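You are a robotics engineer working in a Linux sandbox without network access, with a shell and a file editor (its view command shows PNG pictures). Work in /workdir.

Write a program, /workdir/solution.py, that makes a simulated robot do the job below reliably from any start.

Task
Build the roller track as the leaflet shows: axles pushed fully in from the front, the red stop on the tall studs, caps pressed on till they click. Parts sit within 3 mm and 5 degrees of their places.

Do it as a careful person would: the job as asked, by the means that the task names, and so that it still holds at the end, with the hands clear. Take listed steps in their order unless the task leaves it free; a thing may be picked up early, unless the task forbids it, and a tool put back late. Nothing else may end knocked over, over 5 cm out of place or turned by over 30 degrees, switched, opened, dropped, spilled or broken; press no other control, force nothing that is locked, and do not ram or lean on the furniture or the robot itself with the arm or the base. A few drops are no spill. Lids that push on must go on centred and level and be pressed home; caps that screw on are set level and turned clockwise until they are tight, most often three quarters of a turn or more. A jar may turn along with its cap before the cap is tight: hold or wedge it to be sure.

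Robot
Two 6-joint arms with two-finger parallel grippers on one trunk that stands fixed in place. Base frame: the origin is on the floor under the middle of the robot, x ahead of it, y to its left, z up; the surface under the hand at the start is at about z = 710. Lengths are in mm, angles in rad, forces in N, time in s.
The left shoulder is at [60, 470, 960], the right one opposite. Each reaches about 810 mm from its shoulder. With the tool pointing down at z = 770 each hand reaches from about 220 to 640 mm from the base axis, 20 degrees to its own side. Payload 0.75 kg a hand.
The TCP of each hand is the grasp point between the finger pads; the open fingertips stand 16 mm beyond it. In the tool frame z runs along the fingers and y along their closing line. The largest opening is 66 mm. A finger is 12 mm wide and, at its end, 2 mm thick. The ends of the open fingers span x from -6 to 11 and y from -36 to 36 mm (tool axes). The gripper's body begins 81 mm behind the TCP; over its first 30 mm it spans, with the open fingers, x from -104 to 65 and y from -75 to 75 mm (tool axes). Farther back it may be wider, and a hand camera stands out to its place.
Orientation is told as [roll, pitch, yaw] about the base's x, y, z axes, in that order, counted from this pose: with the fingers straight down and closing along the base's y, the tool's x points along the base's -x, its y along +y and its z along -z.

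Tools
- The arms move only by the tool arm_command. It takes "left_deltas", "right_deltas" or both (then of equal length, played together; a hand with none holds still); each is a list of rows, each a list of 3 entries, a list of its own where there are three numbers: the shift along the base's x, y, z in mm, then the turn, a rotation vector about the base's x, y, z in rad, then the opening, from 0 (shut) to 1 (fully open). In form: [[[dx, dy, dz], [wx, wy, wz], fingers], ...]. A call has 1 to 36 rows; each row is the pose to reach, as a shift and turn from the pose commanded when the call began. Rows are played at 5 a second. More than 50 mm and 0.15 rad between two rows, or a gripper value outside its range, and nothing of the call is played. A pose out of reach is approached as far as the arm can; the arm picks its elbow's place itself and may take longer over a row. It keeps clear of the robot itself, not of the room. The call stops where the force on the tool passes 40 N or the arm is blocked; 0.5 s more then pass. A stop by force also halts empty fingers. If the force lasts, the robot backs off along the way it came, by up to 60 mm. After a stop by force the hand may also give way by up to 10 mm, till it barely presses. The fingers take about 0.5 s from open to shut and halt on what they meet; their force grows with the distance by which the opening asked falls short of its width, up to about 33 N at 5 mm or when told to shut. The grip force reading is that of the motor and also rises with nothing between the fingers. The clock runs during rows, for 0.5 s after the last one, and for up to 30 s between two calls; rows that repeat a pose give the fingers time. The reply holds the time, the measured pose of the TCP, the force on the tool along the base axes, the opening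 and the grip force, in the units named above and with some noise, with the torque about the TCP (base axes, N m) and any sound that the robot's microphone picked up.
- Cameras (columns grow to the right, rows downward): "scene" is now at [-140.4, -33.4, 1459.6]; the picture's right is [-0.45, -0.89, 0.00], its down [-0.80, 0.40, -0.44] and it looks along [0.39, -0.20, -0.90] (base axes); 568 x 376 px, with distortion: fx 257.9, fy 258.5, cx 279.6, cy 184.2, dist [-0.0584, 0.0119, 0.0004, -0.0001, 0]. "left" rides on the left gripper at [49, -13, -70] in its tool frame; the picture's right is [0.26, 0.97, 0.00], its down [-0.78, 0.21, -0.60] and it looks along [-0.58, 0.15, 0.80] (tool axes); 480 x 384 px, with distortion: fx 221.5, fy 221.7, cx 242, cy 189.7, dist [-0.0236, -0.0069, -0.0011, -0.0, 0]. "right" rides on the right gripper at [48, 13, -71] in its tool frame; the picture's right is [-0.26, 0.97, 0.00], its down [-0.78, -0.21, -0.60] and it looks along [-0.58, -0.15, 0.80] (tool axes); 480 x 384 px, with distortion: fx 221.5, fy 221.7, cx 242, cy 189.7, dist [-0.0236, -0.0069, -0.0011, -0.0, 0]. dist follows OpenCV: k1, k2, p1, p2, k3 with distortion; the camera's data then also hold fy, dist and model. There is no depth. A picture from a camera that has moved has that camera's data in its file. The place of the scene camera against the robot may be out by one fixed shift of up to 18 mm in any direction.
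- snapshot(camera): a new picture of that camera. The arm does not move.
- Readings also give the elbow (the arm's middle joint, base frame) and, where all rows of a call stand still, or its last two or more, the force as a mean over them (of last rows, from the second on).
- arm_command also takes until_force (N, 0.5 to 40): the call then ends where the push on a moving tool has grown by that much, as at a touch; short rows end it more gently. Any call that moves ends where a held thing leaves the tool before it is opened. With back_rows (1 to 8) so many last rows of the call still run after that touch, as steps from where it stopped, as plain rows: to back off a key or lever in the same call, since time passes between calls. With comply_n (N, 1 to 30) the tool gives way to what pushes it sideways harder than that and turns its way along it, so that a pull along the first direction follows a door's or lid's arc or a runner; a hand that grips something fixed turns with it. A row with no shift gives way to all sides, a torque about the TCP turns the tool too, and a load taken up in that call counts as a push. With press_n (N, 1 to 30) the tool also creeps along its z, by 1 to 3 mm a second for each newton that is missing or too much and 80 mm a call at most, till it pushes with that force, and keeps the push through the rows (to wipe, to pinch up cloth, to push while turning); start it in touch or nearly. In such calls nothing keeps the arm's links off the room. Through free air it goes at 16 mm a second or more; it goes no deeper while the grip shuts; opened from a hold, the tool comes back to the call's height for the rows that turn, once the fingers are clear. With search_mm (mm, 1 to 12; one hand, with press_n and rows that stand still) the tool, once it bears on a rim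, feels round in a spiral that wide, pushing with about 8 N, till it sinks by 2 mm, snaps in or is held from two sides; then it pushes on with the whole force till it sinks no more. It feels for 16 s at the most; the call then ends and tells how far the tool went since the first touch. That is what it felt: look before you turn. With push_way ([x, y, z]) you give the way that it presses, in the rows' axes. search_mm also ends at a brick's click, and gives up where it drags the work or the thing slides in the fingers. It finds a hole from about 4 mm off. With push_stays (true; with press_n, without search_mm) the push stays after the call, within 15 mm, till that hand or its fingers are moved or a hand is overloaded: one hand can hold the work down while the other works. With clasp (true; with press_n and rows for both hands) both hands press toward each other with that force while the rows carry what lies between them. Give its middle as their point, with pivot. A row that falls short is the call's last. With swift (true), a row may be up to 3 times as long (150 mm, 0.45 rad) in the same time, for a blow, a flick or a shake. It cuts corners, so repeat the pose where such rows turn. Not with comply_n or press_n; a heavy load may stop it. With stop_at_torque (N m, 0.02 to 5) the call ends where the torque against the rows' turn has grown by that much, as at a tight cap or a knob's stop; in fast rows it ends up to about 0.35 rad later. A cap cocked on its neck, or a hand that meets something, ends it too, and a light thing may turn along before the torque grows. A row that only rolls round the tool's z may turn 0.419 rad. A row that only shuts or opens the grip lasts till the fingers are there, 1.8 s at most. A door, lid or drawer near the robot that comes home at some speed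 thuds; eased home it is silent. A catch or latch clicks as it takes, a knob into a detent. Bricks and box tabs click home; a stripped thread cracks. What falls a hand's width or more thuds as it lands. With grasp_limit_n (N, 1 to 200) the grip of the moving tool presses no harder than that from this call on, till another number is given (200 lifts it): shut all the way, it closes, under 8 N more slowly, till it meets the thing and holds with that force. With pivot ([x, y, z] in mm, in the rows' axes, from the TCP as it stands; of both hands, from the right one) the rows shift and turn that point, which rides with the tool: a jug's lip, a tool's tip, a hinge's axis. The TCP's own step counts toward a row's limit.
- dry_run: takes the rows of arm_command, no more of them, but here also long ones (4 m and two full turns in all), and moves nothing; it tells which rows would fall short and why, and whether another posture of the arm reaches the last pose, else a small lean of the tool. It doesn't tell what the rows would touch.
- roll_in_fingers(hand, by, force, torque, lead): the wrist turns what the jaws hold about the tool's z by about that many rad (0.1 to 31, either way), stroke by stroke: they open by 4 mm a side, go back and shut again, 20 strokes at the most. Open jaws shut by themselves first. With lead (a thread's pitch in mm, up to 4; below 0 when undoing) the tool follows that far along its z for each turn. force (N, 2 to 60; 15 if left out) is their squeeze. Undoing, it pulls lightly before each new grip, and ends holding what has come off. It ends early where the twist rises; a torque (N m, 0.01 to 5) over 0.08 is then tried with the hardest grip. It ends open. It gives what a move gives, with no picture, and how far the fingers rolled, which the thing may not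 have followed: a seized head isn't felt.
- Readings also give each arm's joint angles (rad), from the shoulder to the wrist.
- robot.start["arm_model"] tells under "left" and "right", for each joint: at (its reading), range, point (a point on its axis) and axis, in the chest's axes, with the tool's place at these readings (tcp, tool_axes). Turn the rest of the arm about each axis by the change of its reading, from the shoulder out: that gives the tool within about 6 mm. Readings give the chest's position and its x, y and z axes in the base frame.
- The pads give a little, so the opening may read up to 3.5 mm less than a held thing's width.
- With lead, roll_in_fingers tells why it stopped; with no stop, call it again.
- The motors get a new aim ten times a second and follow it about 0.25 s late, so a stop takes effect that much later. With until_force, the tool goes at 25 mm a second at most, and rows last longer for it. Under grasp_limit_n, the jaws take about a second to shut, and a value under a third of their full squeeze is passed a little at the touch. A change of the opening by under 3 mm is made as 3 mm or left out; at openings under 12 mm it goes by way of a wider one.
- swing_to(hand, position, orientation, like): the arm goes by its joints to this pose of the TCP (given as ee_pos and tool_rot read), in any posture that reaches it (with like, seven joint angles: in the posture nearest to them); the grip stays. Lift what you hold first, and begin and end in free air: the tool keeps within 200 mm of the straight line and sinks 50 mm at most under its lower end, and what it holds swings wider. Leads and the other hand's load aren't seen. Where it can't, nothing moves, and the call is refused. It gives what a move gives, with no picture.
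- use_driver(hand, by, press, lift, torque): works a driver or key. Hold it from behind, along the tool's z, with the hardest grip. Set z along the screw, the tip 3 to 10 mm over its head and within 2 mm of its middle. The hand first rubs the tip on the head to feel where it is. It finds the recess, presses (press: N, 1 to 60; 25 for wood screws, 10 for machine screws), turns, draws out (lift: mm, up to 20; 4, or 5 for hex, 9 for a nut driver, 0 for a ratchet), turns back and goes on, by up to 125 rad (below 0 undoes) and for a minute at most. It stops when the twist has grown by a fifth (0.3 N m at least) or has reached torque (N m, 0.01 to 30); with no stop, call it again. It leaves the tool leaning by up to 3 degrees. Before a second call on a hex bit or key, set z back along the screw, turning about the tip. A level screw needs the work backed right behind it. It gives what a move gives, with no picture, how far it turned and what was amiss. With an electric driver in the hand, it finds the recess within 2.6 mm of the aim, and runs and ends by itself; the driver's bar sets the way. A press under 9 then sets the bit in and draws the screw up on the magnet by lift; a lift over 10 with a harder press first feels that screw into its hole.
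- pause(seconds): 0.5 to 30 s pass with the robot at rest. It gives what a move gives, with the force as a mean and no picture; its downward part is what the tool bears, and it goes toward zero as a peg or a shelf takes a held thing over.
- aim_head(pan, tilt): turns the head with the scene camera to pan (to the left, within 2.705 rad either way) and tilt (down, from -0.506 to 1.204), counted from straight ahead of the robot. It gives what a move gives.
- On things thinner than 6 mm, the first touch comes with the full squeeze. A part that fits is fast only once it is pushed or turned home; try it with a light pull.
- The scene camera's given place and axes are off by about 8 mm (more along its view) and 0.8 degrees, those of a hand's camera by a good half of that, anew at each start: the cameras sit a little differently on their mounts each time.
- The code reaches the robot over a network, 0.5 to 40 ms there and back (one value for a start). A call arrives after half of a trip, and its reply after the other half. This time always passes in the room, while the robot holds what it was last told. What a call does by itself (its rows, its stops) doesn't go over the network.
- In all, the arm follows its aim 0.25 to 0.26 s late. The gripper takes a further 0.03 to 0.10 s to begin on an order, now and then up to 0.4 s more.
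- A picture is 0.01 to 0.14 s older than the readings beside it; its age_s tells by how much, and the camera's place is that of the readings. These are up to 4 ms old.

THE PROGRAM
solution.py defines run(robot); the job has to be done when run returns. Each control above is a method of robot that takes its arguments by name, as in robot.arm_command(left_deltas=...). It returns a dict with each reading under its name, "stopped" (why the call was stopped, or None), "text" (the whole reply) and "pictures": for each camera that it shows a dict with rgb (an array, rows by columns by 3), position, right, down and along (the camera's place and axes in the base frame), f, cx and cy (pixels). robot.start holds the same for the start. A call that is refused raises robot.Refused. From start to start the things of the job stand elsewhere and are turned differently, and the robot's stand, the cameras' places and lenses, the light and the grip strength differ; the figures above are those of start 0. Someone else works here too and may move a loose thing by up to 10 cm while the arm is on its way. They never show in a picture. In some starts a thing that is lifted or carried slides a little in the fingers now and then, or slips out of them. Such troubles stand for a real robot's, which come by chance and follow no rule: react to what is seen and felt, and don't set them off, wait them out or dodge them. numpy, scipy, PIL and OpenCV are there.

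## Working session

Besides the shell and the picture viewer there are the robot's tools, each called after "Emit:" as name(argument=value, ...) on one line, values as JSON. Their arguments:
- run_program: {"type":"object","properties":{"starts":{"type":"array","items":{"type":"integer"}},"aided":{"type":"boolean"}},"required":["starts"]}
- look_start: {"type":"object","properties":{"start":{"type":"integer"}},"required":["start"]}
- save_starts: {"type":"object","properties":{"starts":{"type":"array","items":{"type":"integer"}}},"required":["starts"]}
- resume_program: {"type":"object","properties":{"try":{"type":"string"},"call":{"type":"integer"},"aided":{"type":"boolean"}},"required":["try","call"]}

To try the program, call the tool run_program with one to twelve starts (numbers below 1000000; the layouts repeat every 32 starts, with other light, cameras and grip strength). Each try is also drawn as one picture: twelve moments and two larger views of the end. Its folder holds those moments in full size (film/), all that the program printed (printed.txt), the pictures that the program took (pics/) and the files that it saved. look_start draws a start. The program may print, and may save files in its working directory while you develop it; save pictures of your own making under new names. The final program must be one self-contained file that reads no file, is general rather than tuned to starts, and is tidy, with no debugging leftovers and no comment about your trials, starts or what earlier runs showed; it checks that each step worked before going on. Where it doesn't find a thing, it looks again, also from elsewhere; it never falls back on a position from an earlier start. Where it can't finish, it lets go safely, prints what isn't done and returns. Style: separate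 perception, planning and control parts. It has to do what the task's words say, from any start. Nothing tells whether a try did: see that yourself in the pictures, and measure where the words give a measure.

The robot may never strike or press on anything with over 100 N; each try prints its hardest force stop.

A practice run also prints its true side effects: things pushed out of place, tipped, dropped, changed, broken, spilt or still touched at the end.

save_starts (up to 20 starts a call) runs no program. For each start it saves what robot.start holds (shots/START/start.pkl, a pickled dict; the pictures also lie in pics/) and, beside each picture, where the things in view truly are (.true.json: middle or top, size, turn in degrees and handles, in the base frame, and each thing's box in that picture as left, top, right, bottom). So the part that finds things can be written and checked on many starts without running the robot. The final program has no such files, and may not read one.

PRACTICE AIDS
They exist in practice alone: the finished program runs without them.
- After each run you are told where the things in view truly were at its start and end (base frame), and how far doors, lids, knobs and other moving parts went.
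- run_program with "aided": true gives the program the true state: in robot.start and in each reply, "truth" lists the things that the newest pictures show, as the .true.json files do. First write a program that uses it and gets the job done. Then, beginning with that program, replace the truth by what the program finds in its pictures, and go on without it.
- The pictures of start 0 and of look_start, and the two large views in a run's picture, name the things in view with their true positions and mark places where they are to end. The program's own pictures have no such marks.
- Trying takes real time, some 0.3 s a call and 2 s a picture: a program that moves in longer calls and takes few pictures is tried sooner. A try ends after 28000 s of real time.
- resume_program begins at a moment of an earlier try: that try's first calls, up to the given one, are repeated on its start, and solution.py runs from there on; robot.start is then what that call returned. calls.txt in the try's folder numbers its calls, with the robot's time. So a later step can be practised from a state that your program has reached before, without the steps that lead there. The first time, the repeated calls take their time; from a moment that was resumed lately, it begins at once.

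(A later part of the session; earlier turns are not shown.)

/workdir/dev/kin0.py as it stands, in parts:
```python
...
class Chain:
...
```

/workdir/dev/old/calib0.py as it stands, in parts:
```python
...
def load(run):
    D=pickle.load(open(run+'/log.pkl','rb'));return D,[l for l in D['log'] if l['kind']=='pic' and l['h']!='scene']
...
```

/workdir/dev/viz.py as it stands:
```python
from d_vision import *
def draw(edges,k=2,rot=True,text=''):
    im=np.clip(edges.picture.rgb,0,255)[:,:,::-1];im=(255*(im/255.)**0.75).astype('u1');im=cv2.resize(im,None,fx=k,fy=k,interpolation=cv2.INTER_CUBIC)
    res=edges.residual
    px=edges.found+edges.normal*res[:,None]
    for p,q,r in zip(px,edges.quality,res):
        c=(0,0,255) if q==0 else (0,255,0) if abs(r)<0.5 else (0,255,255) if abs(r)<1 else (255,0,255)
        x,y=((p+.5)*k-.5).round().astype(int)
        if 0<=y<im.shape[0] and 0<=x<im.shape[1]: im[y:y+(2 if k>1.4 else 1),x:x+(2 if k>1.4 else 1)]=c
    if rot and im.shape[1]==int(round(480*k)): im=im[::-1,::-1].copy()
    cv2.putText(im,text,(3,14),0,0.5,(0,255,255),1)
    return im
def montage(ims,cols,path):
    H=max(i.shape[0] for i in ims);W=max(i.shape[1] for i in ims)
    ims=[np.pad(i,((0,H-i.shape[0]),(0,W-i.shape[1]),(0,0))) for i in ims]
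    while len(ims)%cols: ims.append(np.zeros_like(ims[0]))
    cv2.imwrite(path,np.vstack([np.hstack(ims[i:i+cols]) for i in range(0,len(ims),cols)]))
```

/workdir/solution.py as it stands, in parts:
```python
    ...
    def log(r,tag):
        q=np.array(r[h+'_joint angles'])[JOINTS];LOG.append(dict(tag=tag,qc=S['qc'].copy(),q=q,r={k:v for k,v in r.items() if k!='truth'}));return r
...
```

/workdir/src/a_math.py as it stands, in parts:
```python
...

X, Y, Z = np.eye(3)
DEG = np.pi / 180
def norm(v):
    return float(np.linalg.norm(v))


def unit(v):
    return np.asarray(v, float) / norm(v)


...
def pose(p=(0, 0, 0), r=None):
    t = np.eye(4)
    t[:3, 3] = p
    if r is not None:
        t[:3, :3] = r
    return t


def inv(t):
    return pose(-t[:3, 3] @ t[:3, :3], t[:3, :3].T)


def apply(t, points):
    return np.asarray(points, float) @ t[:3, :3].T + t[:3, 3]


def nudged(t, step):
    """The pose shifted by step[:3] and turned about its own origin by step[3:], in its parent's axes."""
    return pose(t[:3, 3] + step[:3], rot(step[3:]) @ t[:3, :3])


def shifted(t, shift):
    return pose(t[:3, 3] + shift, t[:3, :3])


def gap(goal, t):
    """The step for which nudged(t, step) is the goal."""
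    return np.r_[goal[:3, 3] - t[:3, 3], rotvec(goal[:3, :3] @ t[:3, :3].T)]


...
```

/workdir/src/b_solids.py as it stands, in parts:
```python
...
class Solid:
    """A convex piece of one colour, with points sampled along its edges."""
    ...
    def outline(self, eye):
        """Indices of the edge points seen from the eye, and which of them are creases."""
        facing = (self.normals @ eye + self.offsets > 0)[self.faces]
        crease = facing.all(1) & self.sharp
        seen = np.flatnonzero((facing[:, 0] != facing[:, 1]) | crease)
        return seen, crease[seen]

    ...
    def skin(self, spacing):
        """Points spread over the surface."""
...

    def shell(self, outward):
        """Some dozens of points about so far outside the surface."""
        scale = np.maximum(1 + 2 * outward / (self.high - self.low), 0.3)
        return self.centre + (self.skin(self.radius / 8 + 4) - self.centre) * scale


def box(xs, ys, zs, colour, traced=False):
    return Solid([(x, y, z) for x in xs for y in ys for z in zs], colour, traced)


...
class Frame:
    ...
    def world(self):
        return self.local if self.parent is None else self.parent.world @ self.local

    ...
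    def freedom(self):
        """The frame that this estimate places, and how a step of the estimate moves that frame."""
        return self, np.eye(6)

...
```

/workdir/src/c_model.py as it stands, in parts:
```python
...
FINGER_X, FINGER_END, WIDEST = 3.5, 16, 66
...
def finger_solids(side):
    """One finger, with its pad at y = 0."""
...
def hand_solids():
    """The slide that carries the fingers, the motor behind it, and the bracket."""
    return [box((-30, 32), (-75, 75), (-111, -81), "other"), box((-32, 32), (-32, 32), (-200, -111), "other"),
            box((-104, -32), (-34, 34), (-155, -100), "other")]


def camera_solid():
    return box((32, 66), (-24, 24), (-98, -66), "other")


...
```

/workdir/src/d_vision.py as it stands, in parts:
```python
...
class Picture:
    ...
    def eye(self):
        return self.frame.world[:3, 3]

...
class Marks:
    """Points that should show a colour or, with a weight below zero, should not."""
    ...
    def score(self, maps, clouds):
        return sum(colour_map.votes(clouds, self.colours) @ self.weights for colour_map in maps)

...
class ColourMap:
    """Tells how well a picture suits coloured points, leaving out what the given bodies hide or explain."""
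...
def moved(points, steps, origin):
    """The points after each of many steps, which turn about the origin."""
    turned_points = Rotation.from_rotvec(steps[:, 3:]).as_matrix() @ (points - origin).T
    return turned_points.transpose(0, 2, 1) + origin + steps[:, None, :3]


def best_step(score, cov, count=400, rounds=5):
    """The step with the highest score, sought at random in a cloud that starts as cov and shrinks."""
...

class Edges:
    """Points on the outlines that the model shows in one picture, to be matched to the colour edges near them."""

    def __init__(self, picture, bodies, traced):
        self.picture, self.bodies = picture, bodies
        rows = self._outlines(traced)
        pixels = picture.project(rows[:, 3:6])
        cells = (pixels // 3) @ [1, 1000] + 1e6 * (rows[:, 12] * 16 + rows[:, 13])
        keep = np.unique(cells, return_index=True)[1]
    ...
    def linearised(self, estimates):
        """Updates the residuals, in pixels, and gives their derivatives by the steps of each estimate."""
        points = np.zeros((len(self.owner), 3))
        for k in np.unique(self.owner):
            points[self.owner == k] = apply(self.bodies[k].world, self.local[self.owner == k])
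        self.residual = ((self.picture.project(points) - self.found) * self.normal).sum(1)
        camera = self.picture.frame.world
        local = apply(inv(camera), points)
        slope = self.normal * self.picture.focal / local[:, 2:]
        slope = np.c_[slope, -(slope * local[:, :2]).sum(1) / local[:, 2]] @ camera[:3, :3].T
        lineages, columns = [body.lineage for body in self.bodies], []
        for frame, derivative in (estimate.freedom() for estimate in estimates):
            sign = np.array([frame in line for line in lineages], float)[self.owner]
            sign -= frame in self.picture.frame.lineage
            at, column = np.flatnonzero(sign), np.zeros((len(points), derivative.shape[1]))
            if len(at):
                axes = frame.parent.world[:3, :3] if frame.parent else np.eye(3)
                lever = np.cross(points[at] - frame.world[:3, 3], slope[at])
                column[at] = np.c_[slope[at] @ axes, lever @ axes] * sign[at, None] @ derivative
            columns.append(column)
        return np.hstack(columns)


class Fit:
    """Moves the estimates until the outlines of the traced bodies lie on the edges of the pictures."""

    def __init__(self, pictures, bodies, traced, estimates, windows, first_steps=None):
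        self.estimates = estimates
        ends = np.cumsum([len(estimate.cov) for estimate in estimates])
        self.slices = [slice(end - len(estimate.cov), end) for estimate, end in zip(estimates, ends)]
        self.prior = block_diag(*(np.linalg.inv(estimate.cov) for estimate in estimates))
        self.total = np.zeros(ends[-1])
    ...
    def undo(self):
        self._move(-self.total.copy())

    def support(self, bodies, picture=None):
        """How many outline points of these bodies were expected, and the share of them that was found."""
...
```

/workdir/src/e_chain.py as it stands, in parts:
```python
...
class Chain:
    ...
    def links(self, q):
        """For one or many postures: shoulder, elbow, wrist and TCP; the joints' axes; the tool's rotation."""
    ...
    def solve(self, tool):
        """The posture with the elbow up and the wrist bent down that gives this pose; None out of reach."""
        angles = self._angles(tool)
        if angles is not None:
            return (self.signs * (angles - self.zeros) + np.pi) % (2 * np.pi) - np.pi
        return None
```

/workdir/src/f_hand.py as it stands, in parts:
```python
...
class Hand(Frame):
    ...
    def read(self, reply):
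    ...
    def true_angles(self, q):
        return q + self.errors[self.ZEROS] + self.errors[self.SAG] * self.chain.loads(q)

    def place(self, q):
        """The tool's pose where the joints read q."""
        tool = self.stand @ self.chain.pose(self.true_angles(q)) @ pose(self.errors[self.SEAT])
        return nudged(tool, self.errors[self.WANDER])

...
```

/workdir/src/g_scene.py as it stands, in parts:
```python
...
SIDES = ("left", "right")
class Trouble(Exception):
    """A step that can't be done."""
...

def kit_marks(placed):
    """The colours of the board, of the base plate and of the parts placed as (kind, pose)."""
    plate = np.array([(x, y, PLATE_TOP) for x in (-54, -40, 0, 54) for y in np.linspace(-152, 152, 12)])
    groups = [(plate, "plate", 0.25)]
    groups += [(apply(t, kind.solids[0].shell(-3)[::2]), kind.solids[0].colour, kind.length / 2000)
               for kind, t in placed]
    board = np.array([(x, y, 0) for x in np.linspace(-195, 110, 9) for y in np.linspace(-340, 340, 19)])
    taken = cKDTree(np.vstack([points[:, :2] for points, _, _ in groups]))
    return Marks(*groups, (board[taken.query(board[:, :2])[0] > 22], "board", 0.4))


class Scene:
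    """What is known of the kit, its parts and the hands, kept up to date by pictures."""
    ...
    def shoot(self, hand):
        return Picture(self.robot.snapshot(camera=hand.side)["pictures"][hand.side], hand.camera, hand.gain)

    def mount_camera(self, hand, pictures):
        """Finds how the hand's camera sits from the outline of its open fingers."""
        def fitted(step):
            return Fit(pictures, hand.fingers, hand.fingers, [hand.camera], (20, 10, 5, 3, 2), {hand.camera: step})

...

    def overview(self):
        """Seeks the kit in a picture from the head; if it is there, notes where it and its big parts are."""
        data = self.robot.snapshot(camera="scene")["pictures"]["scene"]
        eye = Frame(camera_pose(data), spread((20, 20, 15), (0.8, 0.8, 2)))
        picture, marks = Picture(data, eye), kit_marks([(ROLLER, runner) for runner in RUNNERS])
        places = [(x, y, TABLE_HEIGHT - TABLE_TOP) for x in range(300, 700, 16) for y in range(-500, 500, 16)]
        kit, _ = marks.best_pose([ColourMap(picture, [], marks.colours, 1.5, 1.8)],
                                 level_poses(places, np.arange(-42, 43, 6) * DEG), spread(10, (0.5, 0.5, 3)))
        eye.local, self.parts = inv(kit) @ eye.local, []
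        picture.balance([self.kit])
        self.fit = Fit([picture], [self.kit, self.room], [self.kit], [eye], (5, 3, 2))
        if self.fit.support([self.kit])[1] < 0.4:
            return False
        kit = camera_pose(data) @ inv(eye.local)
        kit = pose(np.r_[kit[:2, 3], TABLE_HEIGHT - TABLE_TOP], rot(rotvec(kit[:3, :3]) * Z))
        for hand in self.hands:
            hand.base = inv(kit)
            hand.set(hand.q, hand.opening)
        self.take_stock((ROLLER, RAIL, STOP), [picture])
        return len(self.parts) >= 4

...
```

View /workdir/tmp/m.png

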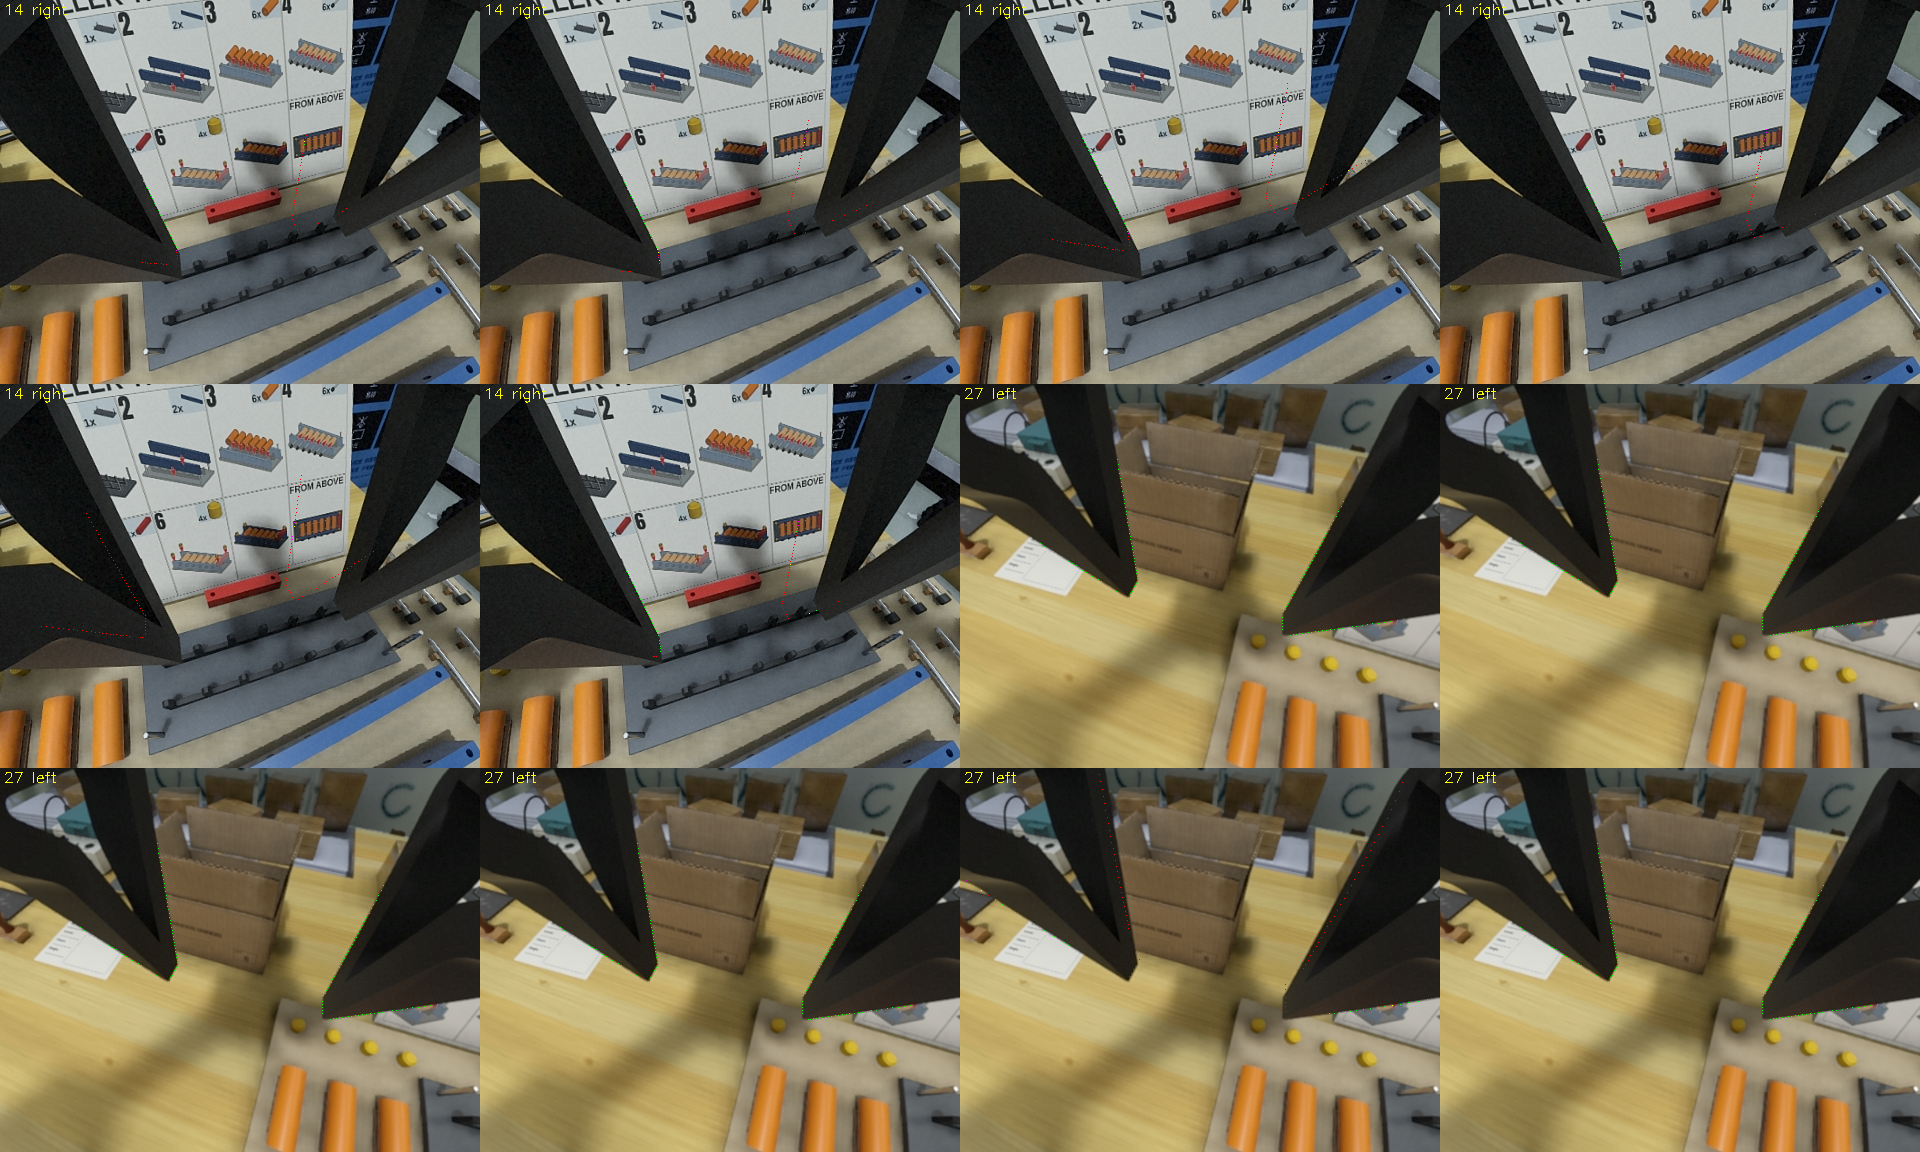

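```bash
cd /workdir; python - <<'E'
s=open('src/g_scene.py').read()
a=s.index("        def fitted(step)");b=s.index("    def overview")
s=s[:a]+'''        marks, eye = finger_marks(hand), hand.camera.world[:3, 3]
        maps = [ColourMap(picture, [], marks.colours, 2) for picture in pictures]
        turn = np.kron(np.eye(2), hand.local[:3, :3])
        step, _ = best_step(lambda steps: marks.score(maps, moved(marks.points, -steps @ turn.T, eye)),
                            hand.camera.cov, 1000)
        fit = Fit(pictures, hand.fingers, hand.fingers, [hand.camera], (8, 5, 3, 2), {hand.camera: step})
        return fit.support(hand.fingers)[1] > 0.6

'''+s[b:]
s=s.replace('''def kit_marks(''','''def finger_marks(hand):
    """The colour of the fingers inside their outline, as the hand's own camera sees it, and not outside it."""
    groups = []
    for finger in hand.fingers:
        wedge = finger.solids[0]
        seen, crease = wedge.outline(apply(inv(finger.world), hand.camera.world[:3, 3]))
        seen = seen[~crease & (wedge.points[seen, 2] > -15)]
        groups += [(apply(finger.world, wedge.points[seen] - 1.5 * sign * wedge.outward[seen]), "finger", sign)
                   for sign in (1, -1)]
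    return Marks(*groups)


def kit_marks(''')
open('src/g_scene.py','w').write(s)
E
cat > tmp/t_mount.py <<'E'
import sys,pickle,time,json,io,contextlib;sys.path[:0]=['/workdir/src','/workdir/dev']
import g_scene
from g_scene import *
import viz
np.set_printoptions(precision=1,suppress=True,linewidth=200)
class Fake:
    def __init__(s,n): s.start=pickle.load(open(f'/workdir/shots/{n}/start.pkl','rb'))
    def snapshot(s,camera): return s.start
ims=[];A=[]
for n in range(32):
    r=Fake(n);S=Scene(r)
    for h in S.hands:
        c0=h.camera.local.copy();ok=S.mount_camera(h,[S.shoot(h)])
        fit = Fit([S.shoot(h)], h.fingers, h.fingers, [h.camera], (2,));fit.undo()
        e,s=fit.support(h.fingers);g=gap(h.camera.local,c0)*[1,1,1,57,57,57];A.append(np.r_[s,g])
        if s<0.8: print(n,h.side,e,round(s,2),g);ims.append(viz.draw(fit.edges[0],1,text='%d %s'%(n,h.side)))
A=np.array(A);print(np.sort(A[:,0]*100).round());print(A.mean(0),A.std(0),np.abs(A).max(0))
viz.montage(ims[:12],4,'tmp/m.png')
E
time python tmp/t_mount.py
```

```text
8 right 106 0.72 [-4.4  1.7  0.1  0.2 -0.1  0.8]
11 left 100 0.61 [-2.2  5.9 -0.7  0.1 -0.2 -0.2]
14 right 94 0.8 [-12.3   7.7   6.8   0.4   0.1   0.5]
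22 right 105 0.6 [-2.8 -1.2 -0.2  0.5 -0.1 -0.2]
24 right 122 0.8 [ 4.4 -3.7 -0.3  0.   0.2  0.2]
28 right 107 0.79 [-1.5  5.6  7.5 -0.2  0.  -0.1]
29 right 116 0.78 [ 2.  -1.7  0.5  0.3 -0.3 -0.5]
31 right 112 0.6 [-2.5 -2.1  2.4 -0.  -0.3 -0.1]
[ 60.  60.  61.  72.  78.  79.  80.  80.  81.  81.  81.  82.  82.  85.  86.  86.  86.  87.  87.  88.  88.  88.  89.  90.  91.  92.  92.  92.  92.  92.  93.  93.  93.  93.  93.  93.  93.  94.  94.
  95.  95.  95.  95.  95.  95.  96.  96.  96.  96.  96.  97.  98.  98.  98.  98.  98.  98.  99.  99.  99. 100. 100. 100. 100.]
[ 0.9 -0.2  0.7  0.1 -0.  -0.1 -0.1] [0.1 3.6 3.2 4.5 0.2 0.2 0.3] [ 1.  12.3  9.7 14.5  0.5  0.5  0.8]
real	0m19.123s
user	0m32.121s
sys	0m1.929s
```

```bash
cd /workdir; python - <<'E'
s=open('src/g_scene.py').read()
s=s.replace("[hand.camera], (8, 5, 3, 2), {hand.camera: step})","[hand.camera], (12, 8, 5, 3, 2, 2), {hand.camera: step})")
open('src/g_scene.py','w').write(s)
s=open('src/a_math.py').read()
s=s.replace('''X, Y, Z =''','''cv2.setNumThreads(1)
X, Y, Z =''')
open('src/a_math.py','w').write(s)
s=open('src/d_vision.py').read()
a=s.index("        lineages, columns = ");b=s.index("class Fit:")
s=s[:a]+'''        return slopes(points, slope, self.bodies, self.owner, self.picture.frame, estimates)


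'''+s[b:]
s=s.replace('''class Edges:''','''def slopes(points, ways, bodies, owners, reference, estimates):
    """How far each point, fixed in its body, moves along its way against the reference per step of the estimates."""
    lineages, columns = [body.lineage for body in bodies], []
    for frame, derivative in (estimate.freedom() for estimate in estimates):
        sign = np.array([frame in line for line in lineages], float)[owners] - (frame in reference.lineage)
        at, column = np.flatnonzero(sign), np.zeros((len(points), derivative.shape[1]))
        if len(at):
            axes = frame.parent.world[:3, :3] if frame.parent else np.eye(3)
            lever = np.cross(points[at] - frame.world[:3, 3], ways[at])
            column[at] = np.c_[ways[at] @ axes, lever @ axes] * sign[at, None] @ derivative
        columns.append(column)
    return np.hstack(columns)


class Edges:''')
open('src/d_vision.py','w').write(s)
E
cat > src/h_space.py <<'E'
from g_scene import *

BODY_SKIN = np.vstack([solid.shell(4, 14) for solid in hand_solids() + [camera_solid()]])
FINGER_SKIN = np.vstack([solid.skin(spacing) for solid, spacing in zip(finger_solids(1), (4, 10))])
# The robot's own platform, in the base frame, with the distance that the arms keep from it.
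PLATFORM = box((-300, 183), (-700, 700), (600, 848), "other")
ARM_MARGIN = 35
FULL_STRETCH = 588


def hand_skin(opening):
    finger = FINGER_SKIN + opening / 2 * Y
    return np.vstack([BODY_SKIN, finger, finger * (1, -1, 1)])


def forearm_skin(hand, q):
    elbow, wrist = apply(hand.stand, hand.chain.links(hand.true_angles(q))[0][1:3])
    return (np.linspace(elbow, wrist, 10)[:, None] + 38 * np.vstack([np.eye(3), -np.eye(3)])).reshape(-1, 3)


class Obstacles:
    """Solids to be kept clear of, each given with its pose and a margin."""

    def __init__(self, entries):
        self.entries = [(solid, inv(t), margin) for solid, t, margin in entries]
        self.low = np.array([apply(t, solid.corners).min(0) - margin for solid, t, margin in entries])
        self.high = np.array([apply(t, solid.corners).max(0) + margin for solid, t, margin in entries])

    def clearance(self, points, enough):
        """The least distance of the points beyond the margins, if that is less than enough."""
        near = (self.low < points.max(0) + enough) & (self.high > points.min(0) - enough)
        for k in np.flatnonzero(near.all(1)):
            close = points[((points > self.low[k] - enough) & (points < self.high[k] + enough)).all(1)]
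            if len(close):
                solid, to_solid, margin = self.entries[k]
                enough = min(enough, solid.clearance(apply(to_solid, close)).min() - margin)
                if enough < 0:
                    break
        return enough


def arm_entries(hand):
    entries = [(solid, body.world, ARM_MARGIN) for body in hand.bodies for solid in body.solids]
    return entries + [(Solid(forearm_skin(hand, hand.q), "other", False), np.eye(4), ARM_MARGIN)]


class Space:
    """Where one hand can go among the things of the scene, but for those ignored, and the given entries."""

    def __init__(self, scene, hand, entries=(), ignored=()):
        bodies = [scene.kit, scene.room] + [p for p in scene.parts if p not in ignored and p.parent is not hand]
        self.hand = hand
        self.obstacles = Obstacles([(solid, body.world, 0) for body in bodies for solid in body.solids
                                    if solid.colour != "hole"] + [(PLATFORM, hand.stand, -12), *entries])

    def posture(self, tool):
        """The posture for this pose, if it is clear of the joints' limits and of a straight elbow or wrist."""
        q, limits = self.hand.posture(tool), self.hand.chain.limits
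        if q is None or (q < limits[:, 0] + 0.1).any() or (q > limits[:, 1] - 0.1).any():
            return None
        return q if self.stretch(q) < FULL_STRETCH and abs(q[3]) < 1.9 and abs(q[4]) > 0.3 else None

    def stretch(self, q):
        corners = self.hand.chain.links(q)[0]
        return norm(corners[2] - corners[0])

    def effort(self, q):
        """How awkward a posture is: stretched, leaning or twisted."""
        tilt = np.arccos(-self.hand.chain.links(q)[2][2, 2])
        return (max(self.stretch(q) - 480, 0) / 40) ** 2 + (tilt / (25 * DEG)) ** 2 + (q[5] / 2.5) ** 2

    def clearance(self, q, skin, enough=20):
        """How clear the arm is in this posture, with skin as the points that go with the tool."""
        points = np.vstack([apply(self.hand.place(q), skin), forearm_skin(self.hand, q)])
        platform = PLATFORM.clearance(apply(self.hand.chain.pose(q), skin)).min()
        return self.obstacles.clearance(points, enough) if platform > 0 else platform

    def withdrawn(self, q, up, back):
        """The posture with the tool higher, and nearer to the shoulder."""
        tool = self.hand.place(q)
        way = unit((apply(self.hand.stand, self.hand.chain.shoulder) - tool[:3, 3]) * (1, 1, 0))
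        return self.posture(shifted(tool, up * Z + back * way))

    def between(self, a, b, mm, rad):
        """Postures on the line from a to b, so close that the tool moves about so far from one to the next."""
        poses = [self.hand.chain.pose(q) for q in np.linspace(a, b, 5)]
        steps = np.abs([gap(t, before) for before, t in zip(poses, poses[1:])])
        count = 4 * max(np.linalg.norm(steps[:, :3], axis=1).max() / mm, np.linalg.norm(steps[:, 3:], axis=1).max() / rad)
        return list(np.linspace(a, b, int(count) + 2)[1:])

    def route(self, goal, skin, margin=15):
        """The corners of a clear way to the goal posture; None if there is none."""
        start = self.hand.q
        ends = [(q, self.hand.place(q)[:3, 3], self.clearance(q, skin, margin) - 1.5) for q in (start, goal)]

        def clear(a, b):
            for q in self.between(a, b, 16, 0.1):
                at = self.hand.place(q)[:3, 3]
                needed = min([margin] + [least + 0.15 * norm(at - end) for _, end, least in ends])
                if self.clearance(q, skin, margin) < needed:
                    return False
            return True

        lifts = [(0, 0), (30, 0), (60, 15), (100, 40), (60, 100), (150, 100), (220, 160)]
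        firsts, lasts = ([self.withdrawn(q, *lift) if any(lift) else q for lift in lifts] for q in (start, goal))
        firsts = [(k, q) for k, q in enumerate(firsts) if q is not None and (not k or clear(start, q))]
        lasts = [(k, q) for k, q in enumerate(lasts) if q is not None and (not k or clear(q, goal))]
        for (_, first), (_, last) in sorted(product(firsts, lasts), key=lambda p: p[0][0] ** 2 + p[1][0] ** 2):
            if clear(first, last):
                return [first, last, goal]
        return None
E
cat > src/j_arm.py <<'E'
from i_plan import *


class Arm:
    """Drives one hand. Its joints rest short of their aims, by their sag and friction; the aims make up for that."""

    STIFFNESS = np.array([500, 370, 370, 100, 100, 100])

    def __init__(self, robot, scene, hand):
        self.robot, self.scene, self.hand = robot, scene, hand
        self.aim, self.opening, self.synced = hand.q.copy(), WIDEST, False
        self.way, self.bias = np.ones(6), np.zeros((2, 6))
        self.reply = robot.start

    def lead(self, q, way):
        """How far the aims lie from the joints when these have just moved the given ways (1 or -1)."""
        loads = self.hand.chain.loads(q)
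        sag = np.array([0, 4.5, 0, 0, 0, 0]) + loads * [0, 2.9, 1.5, 3, 3, 0]
        friction = np.array([2.7, 6.5 + 1.4 * abs(loads[1]), 4.5, 2.5, 2.5, 2.5])
        return (way * friction - sag) / 1000 + np.where(way > 0, *self.bias)

    def take(self, reply):
        self.reply = reply
        for hand in self.scene.hands:
            hand.read(reply)

    def swing(self, q):
        """Sets the aim outright, in free air."""
        tool = self.hand.chain.pose(q)
        angles = Rotation.from_matrix(tool[:3, :3] * (-1, 1, -1)).as_euler("xyz")
        self.take(self.robot.swing_to(hand=self.hand.side, position=tool[:3, 3].tolist(), orientation=angles.tolist()))
        self.aim, self.synced = q, True

    def play(self, aims, **options):
        """Sends the joints' aims, one for each row; tells whether all were played."""
        for at in range(0, len(aims), 36):
            start, chunk = self.hand.chain.pose(self.aim), aims[at:at + 36]
            steps = [gap(self.hand.chain.pose(aim), start).tolist() for aim in chunk]
            rows = [[step[:3], step[3:], self.opening / WIDEST] for step in steps]
            self.take(self.robot.arm_command(**{self.hand.side + "_deltas": rows}, **options))
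            self.aim = chunk[-1]
            if self.reply["stopped"]:
                self.aim, self.synced = self.hand.q + self.lead(self.hand.q, 0 * self.way), False
                return False
        return True

    def follow(self, postures, free=True):
        """Moves through postures, one for each row. In free air, how far they are missed is learnt."""
        aims, before = [], self.hand.q
        for q in postures:
            moving = np.abs(q - before) > 0.0012
            self.way, before = np.where(moving, np.sign(q - before), self.way), np.where(moving, q, before)
            aims.append(q + self.lead(q, self.way))
        done = self.play(aims)
        if done and free:
            miss = np.clip(postures[-1] - self.hand.q, -0.01, 0.01)
            self.bias += miss * np.where([self.way > 0, self.way < 0], 0.4, 0.15)
        return done

    def move(self, tool, speed=20, free=True):
        """Moves the tool straight to a pose, by so many mm a row at the most."""
        step = gap(tool, self.hand.local)
        count = int(max(norm(step[:3]) / speed, norm(step[3:]) / (0.005 * speed))) + 1
        postures = [self.hand.posture(nudged(self.hand.local, step * (k + 1) / count)) for k in range(count)]
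        if any(q is None for q in postures):
            raise Trouble("a place is out of reach")
        return self.follow(postures, free)

    def grip(self, opening):
        self.opening = float(np.clip(opening, 0, WIDEST))
        self.play([self.aim])
E
python - <<'E'
s=open('/workdir/src/b_solids.py').read()
s=s.replace('''    def shell(self, outward):
        """Some dozens of points about so far outside the surface."""''','''    def shell(self, outward, spacing=None):
        """Points about so far outside the surface; some dozens unless their spacing is given."""''').replace("self.skin(self.radius / 8 + 4)","self.skin(spacing or self.radius / 8 + 4)")
open('/workdir/src/b_solids.py','w').write(s)
s=open('/workdir/src/a_math.py').read()
s="from itertools import product\n\n"+s
open('/workdir/src/a_math.py','w').write(s)
E
python - <<'E'
import sys,pickle;sys.path[:0]=['/workdir/src','/workdir/dev']
from h_space import *
import kin0
np.set_printoptions(precision=2,suppress=True,linewidth=200)
print(len(BODY_SKIN),len(FINGER_SKIN))
# regress aim - reading on loads and direction from run 005
for n in (1,5,10,12):
    d=pickle.load(open(f'/workdir/runs/005_start{n}/log.pkl','rb'))
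    for h in SIDES:
        ch=Chain(d['start']['arm_model'][h],np.array([0,0,960.]));prev=None;R=[]
        for e in d['log']:
            if e['kind']=='move' and e['h']==h:
                a=ch.solve(pose(e['p'],e['R']));q=np.array(e['r'][h+'_joint angles'])[JOINTS]
                b=ch.solve(nudged(pose(e['p'],e['R']),0.1*gap(prev,pose(e['p'],e['R'])))) if prev is not None else None
                if a is not None and b is not None and np.abs(a-q).max()<0.08: R.append((a-q,ch.loads(q),a-b))
                prev=pose(e['p'],e['R'])
        E_,L,D=(np.array(v) for v in zip(*R));out=[]
        for j in range(6):
            m=np.abs(D[:,j])>0.008;A=np.c_[np.ones(m.sum()),L[m,j],np.sign(D[m,j])];c=np.linalg.lstsq(A,E_[m,j]*1e3,rcond=1e-6)[0]
            out.append('%5.1f %5.1f %4.1f (%.1f)'%(*c,np.std(A@c-E_[m,j]*1e3)))
        print(n,h[0],' | '.join(out))
print(ch.limits,ch.signs,ch.zeros,L.mean(0),L.std(0))
E
```

```text
536 425
1 l   0.7   0.0 -3.5 (1.6) |  -2.1  -0.2 24.8 (0.0) | 197.3 -61.5 17.7 (0.0) |  -6.0   2.4 -24.6 (0.0) |  30.7 -130.1 -6.9 (0.0) |   5.4   0.0 -16.8 (6.0)
1 r   6.9   0.0  5.1 (0.0) | -107.5  13.7 28.2 (4.7) | 134.8 -41.1 18.8 (15.1) | -13.8 -16.1 22.0 (14.9) | -16.1 -22.0  0.5 (22.1) |  -7.1   0.0 10.7 (22.2)
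5 l   1.0   0.0  1.6 (5.6) | -124.6  14.7  6.8 (9.3) |  40.1 -16.0  5.9 (19.0) |  -4.8  14.2  2.8 (15.8) |  -9.1  68.3 11.4 (20.2) |   4.2  -0.0 -4.0 (13.6)
5 r   3.0   0.0  0.1 (8.5) |  18.5  -2.2 16.6 (9.0) | -32.5   8.5 14.8 (17.6) |  -3.6  -3.5 -1.2 (21.8) | -11.7 -36.0  9.7 (19.6) |   9.7  -0.0 -8.3 (18.0)
10 l  -1.0   0.0  0.9 (3.9) |  26.1  -5.3 22.0 (11.8) | -102.2  27.5 15.6 (13.8) |   0.0 -61.8 -15.9 (13.4) |   1.8   2.5  9.1 (16.5) |  -1.2   0.0 -4.9 (13.7)
10 r  -2.1   0.0 -5.3 (0.0) | -43.4   8.2 -4.3 (0.0) | -124.7  67.3 124.7 (0.0) |  10.6  13.7 -10.6 (23.0) | -48.5 205.1 31.2 (0.0) | -25.9   0.0 -9.0 (17.1)
12 l  -0.9   0.0 -0.9 (4.7) |  41.8  -6.7 22.0 (7.7) | -128.1  35.8 15.5 (16.1) |  10.4  13.2 -0.4 (18.8) |  -9.4 -25.1 11.1 (18.5) | -11.5   0.0 -0.1 (14.6)
12 r   2.5   0.0 -1.8 (5.0) |  23.3  -3.4 19.0 (10.3) | -49.6  12.0 11.2 (17.1) |  -6.4  30.9  6.7 (23.4) |  -9.6 -56.6  0.5 (15.6) |   9.1  -0.0 -7.3 (17.2)
[[-3.05  3.05]
 [-1.82  1.22]
 [ 0.03  3.11]
 [-3.05  3.05]
 [-1.83  2.2 ]
 [-3.05  3.05]] [1. 1. 1. 1. 1. 1.] [ 0.   0.2 -0.2 -0.  -0.   0. ] [ 0.    6.6   3.08  0.02 -0.05 -0.  ] [0.   1.68 0.33 0.18 0.2  0.  ]
```

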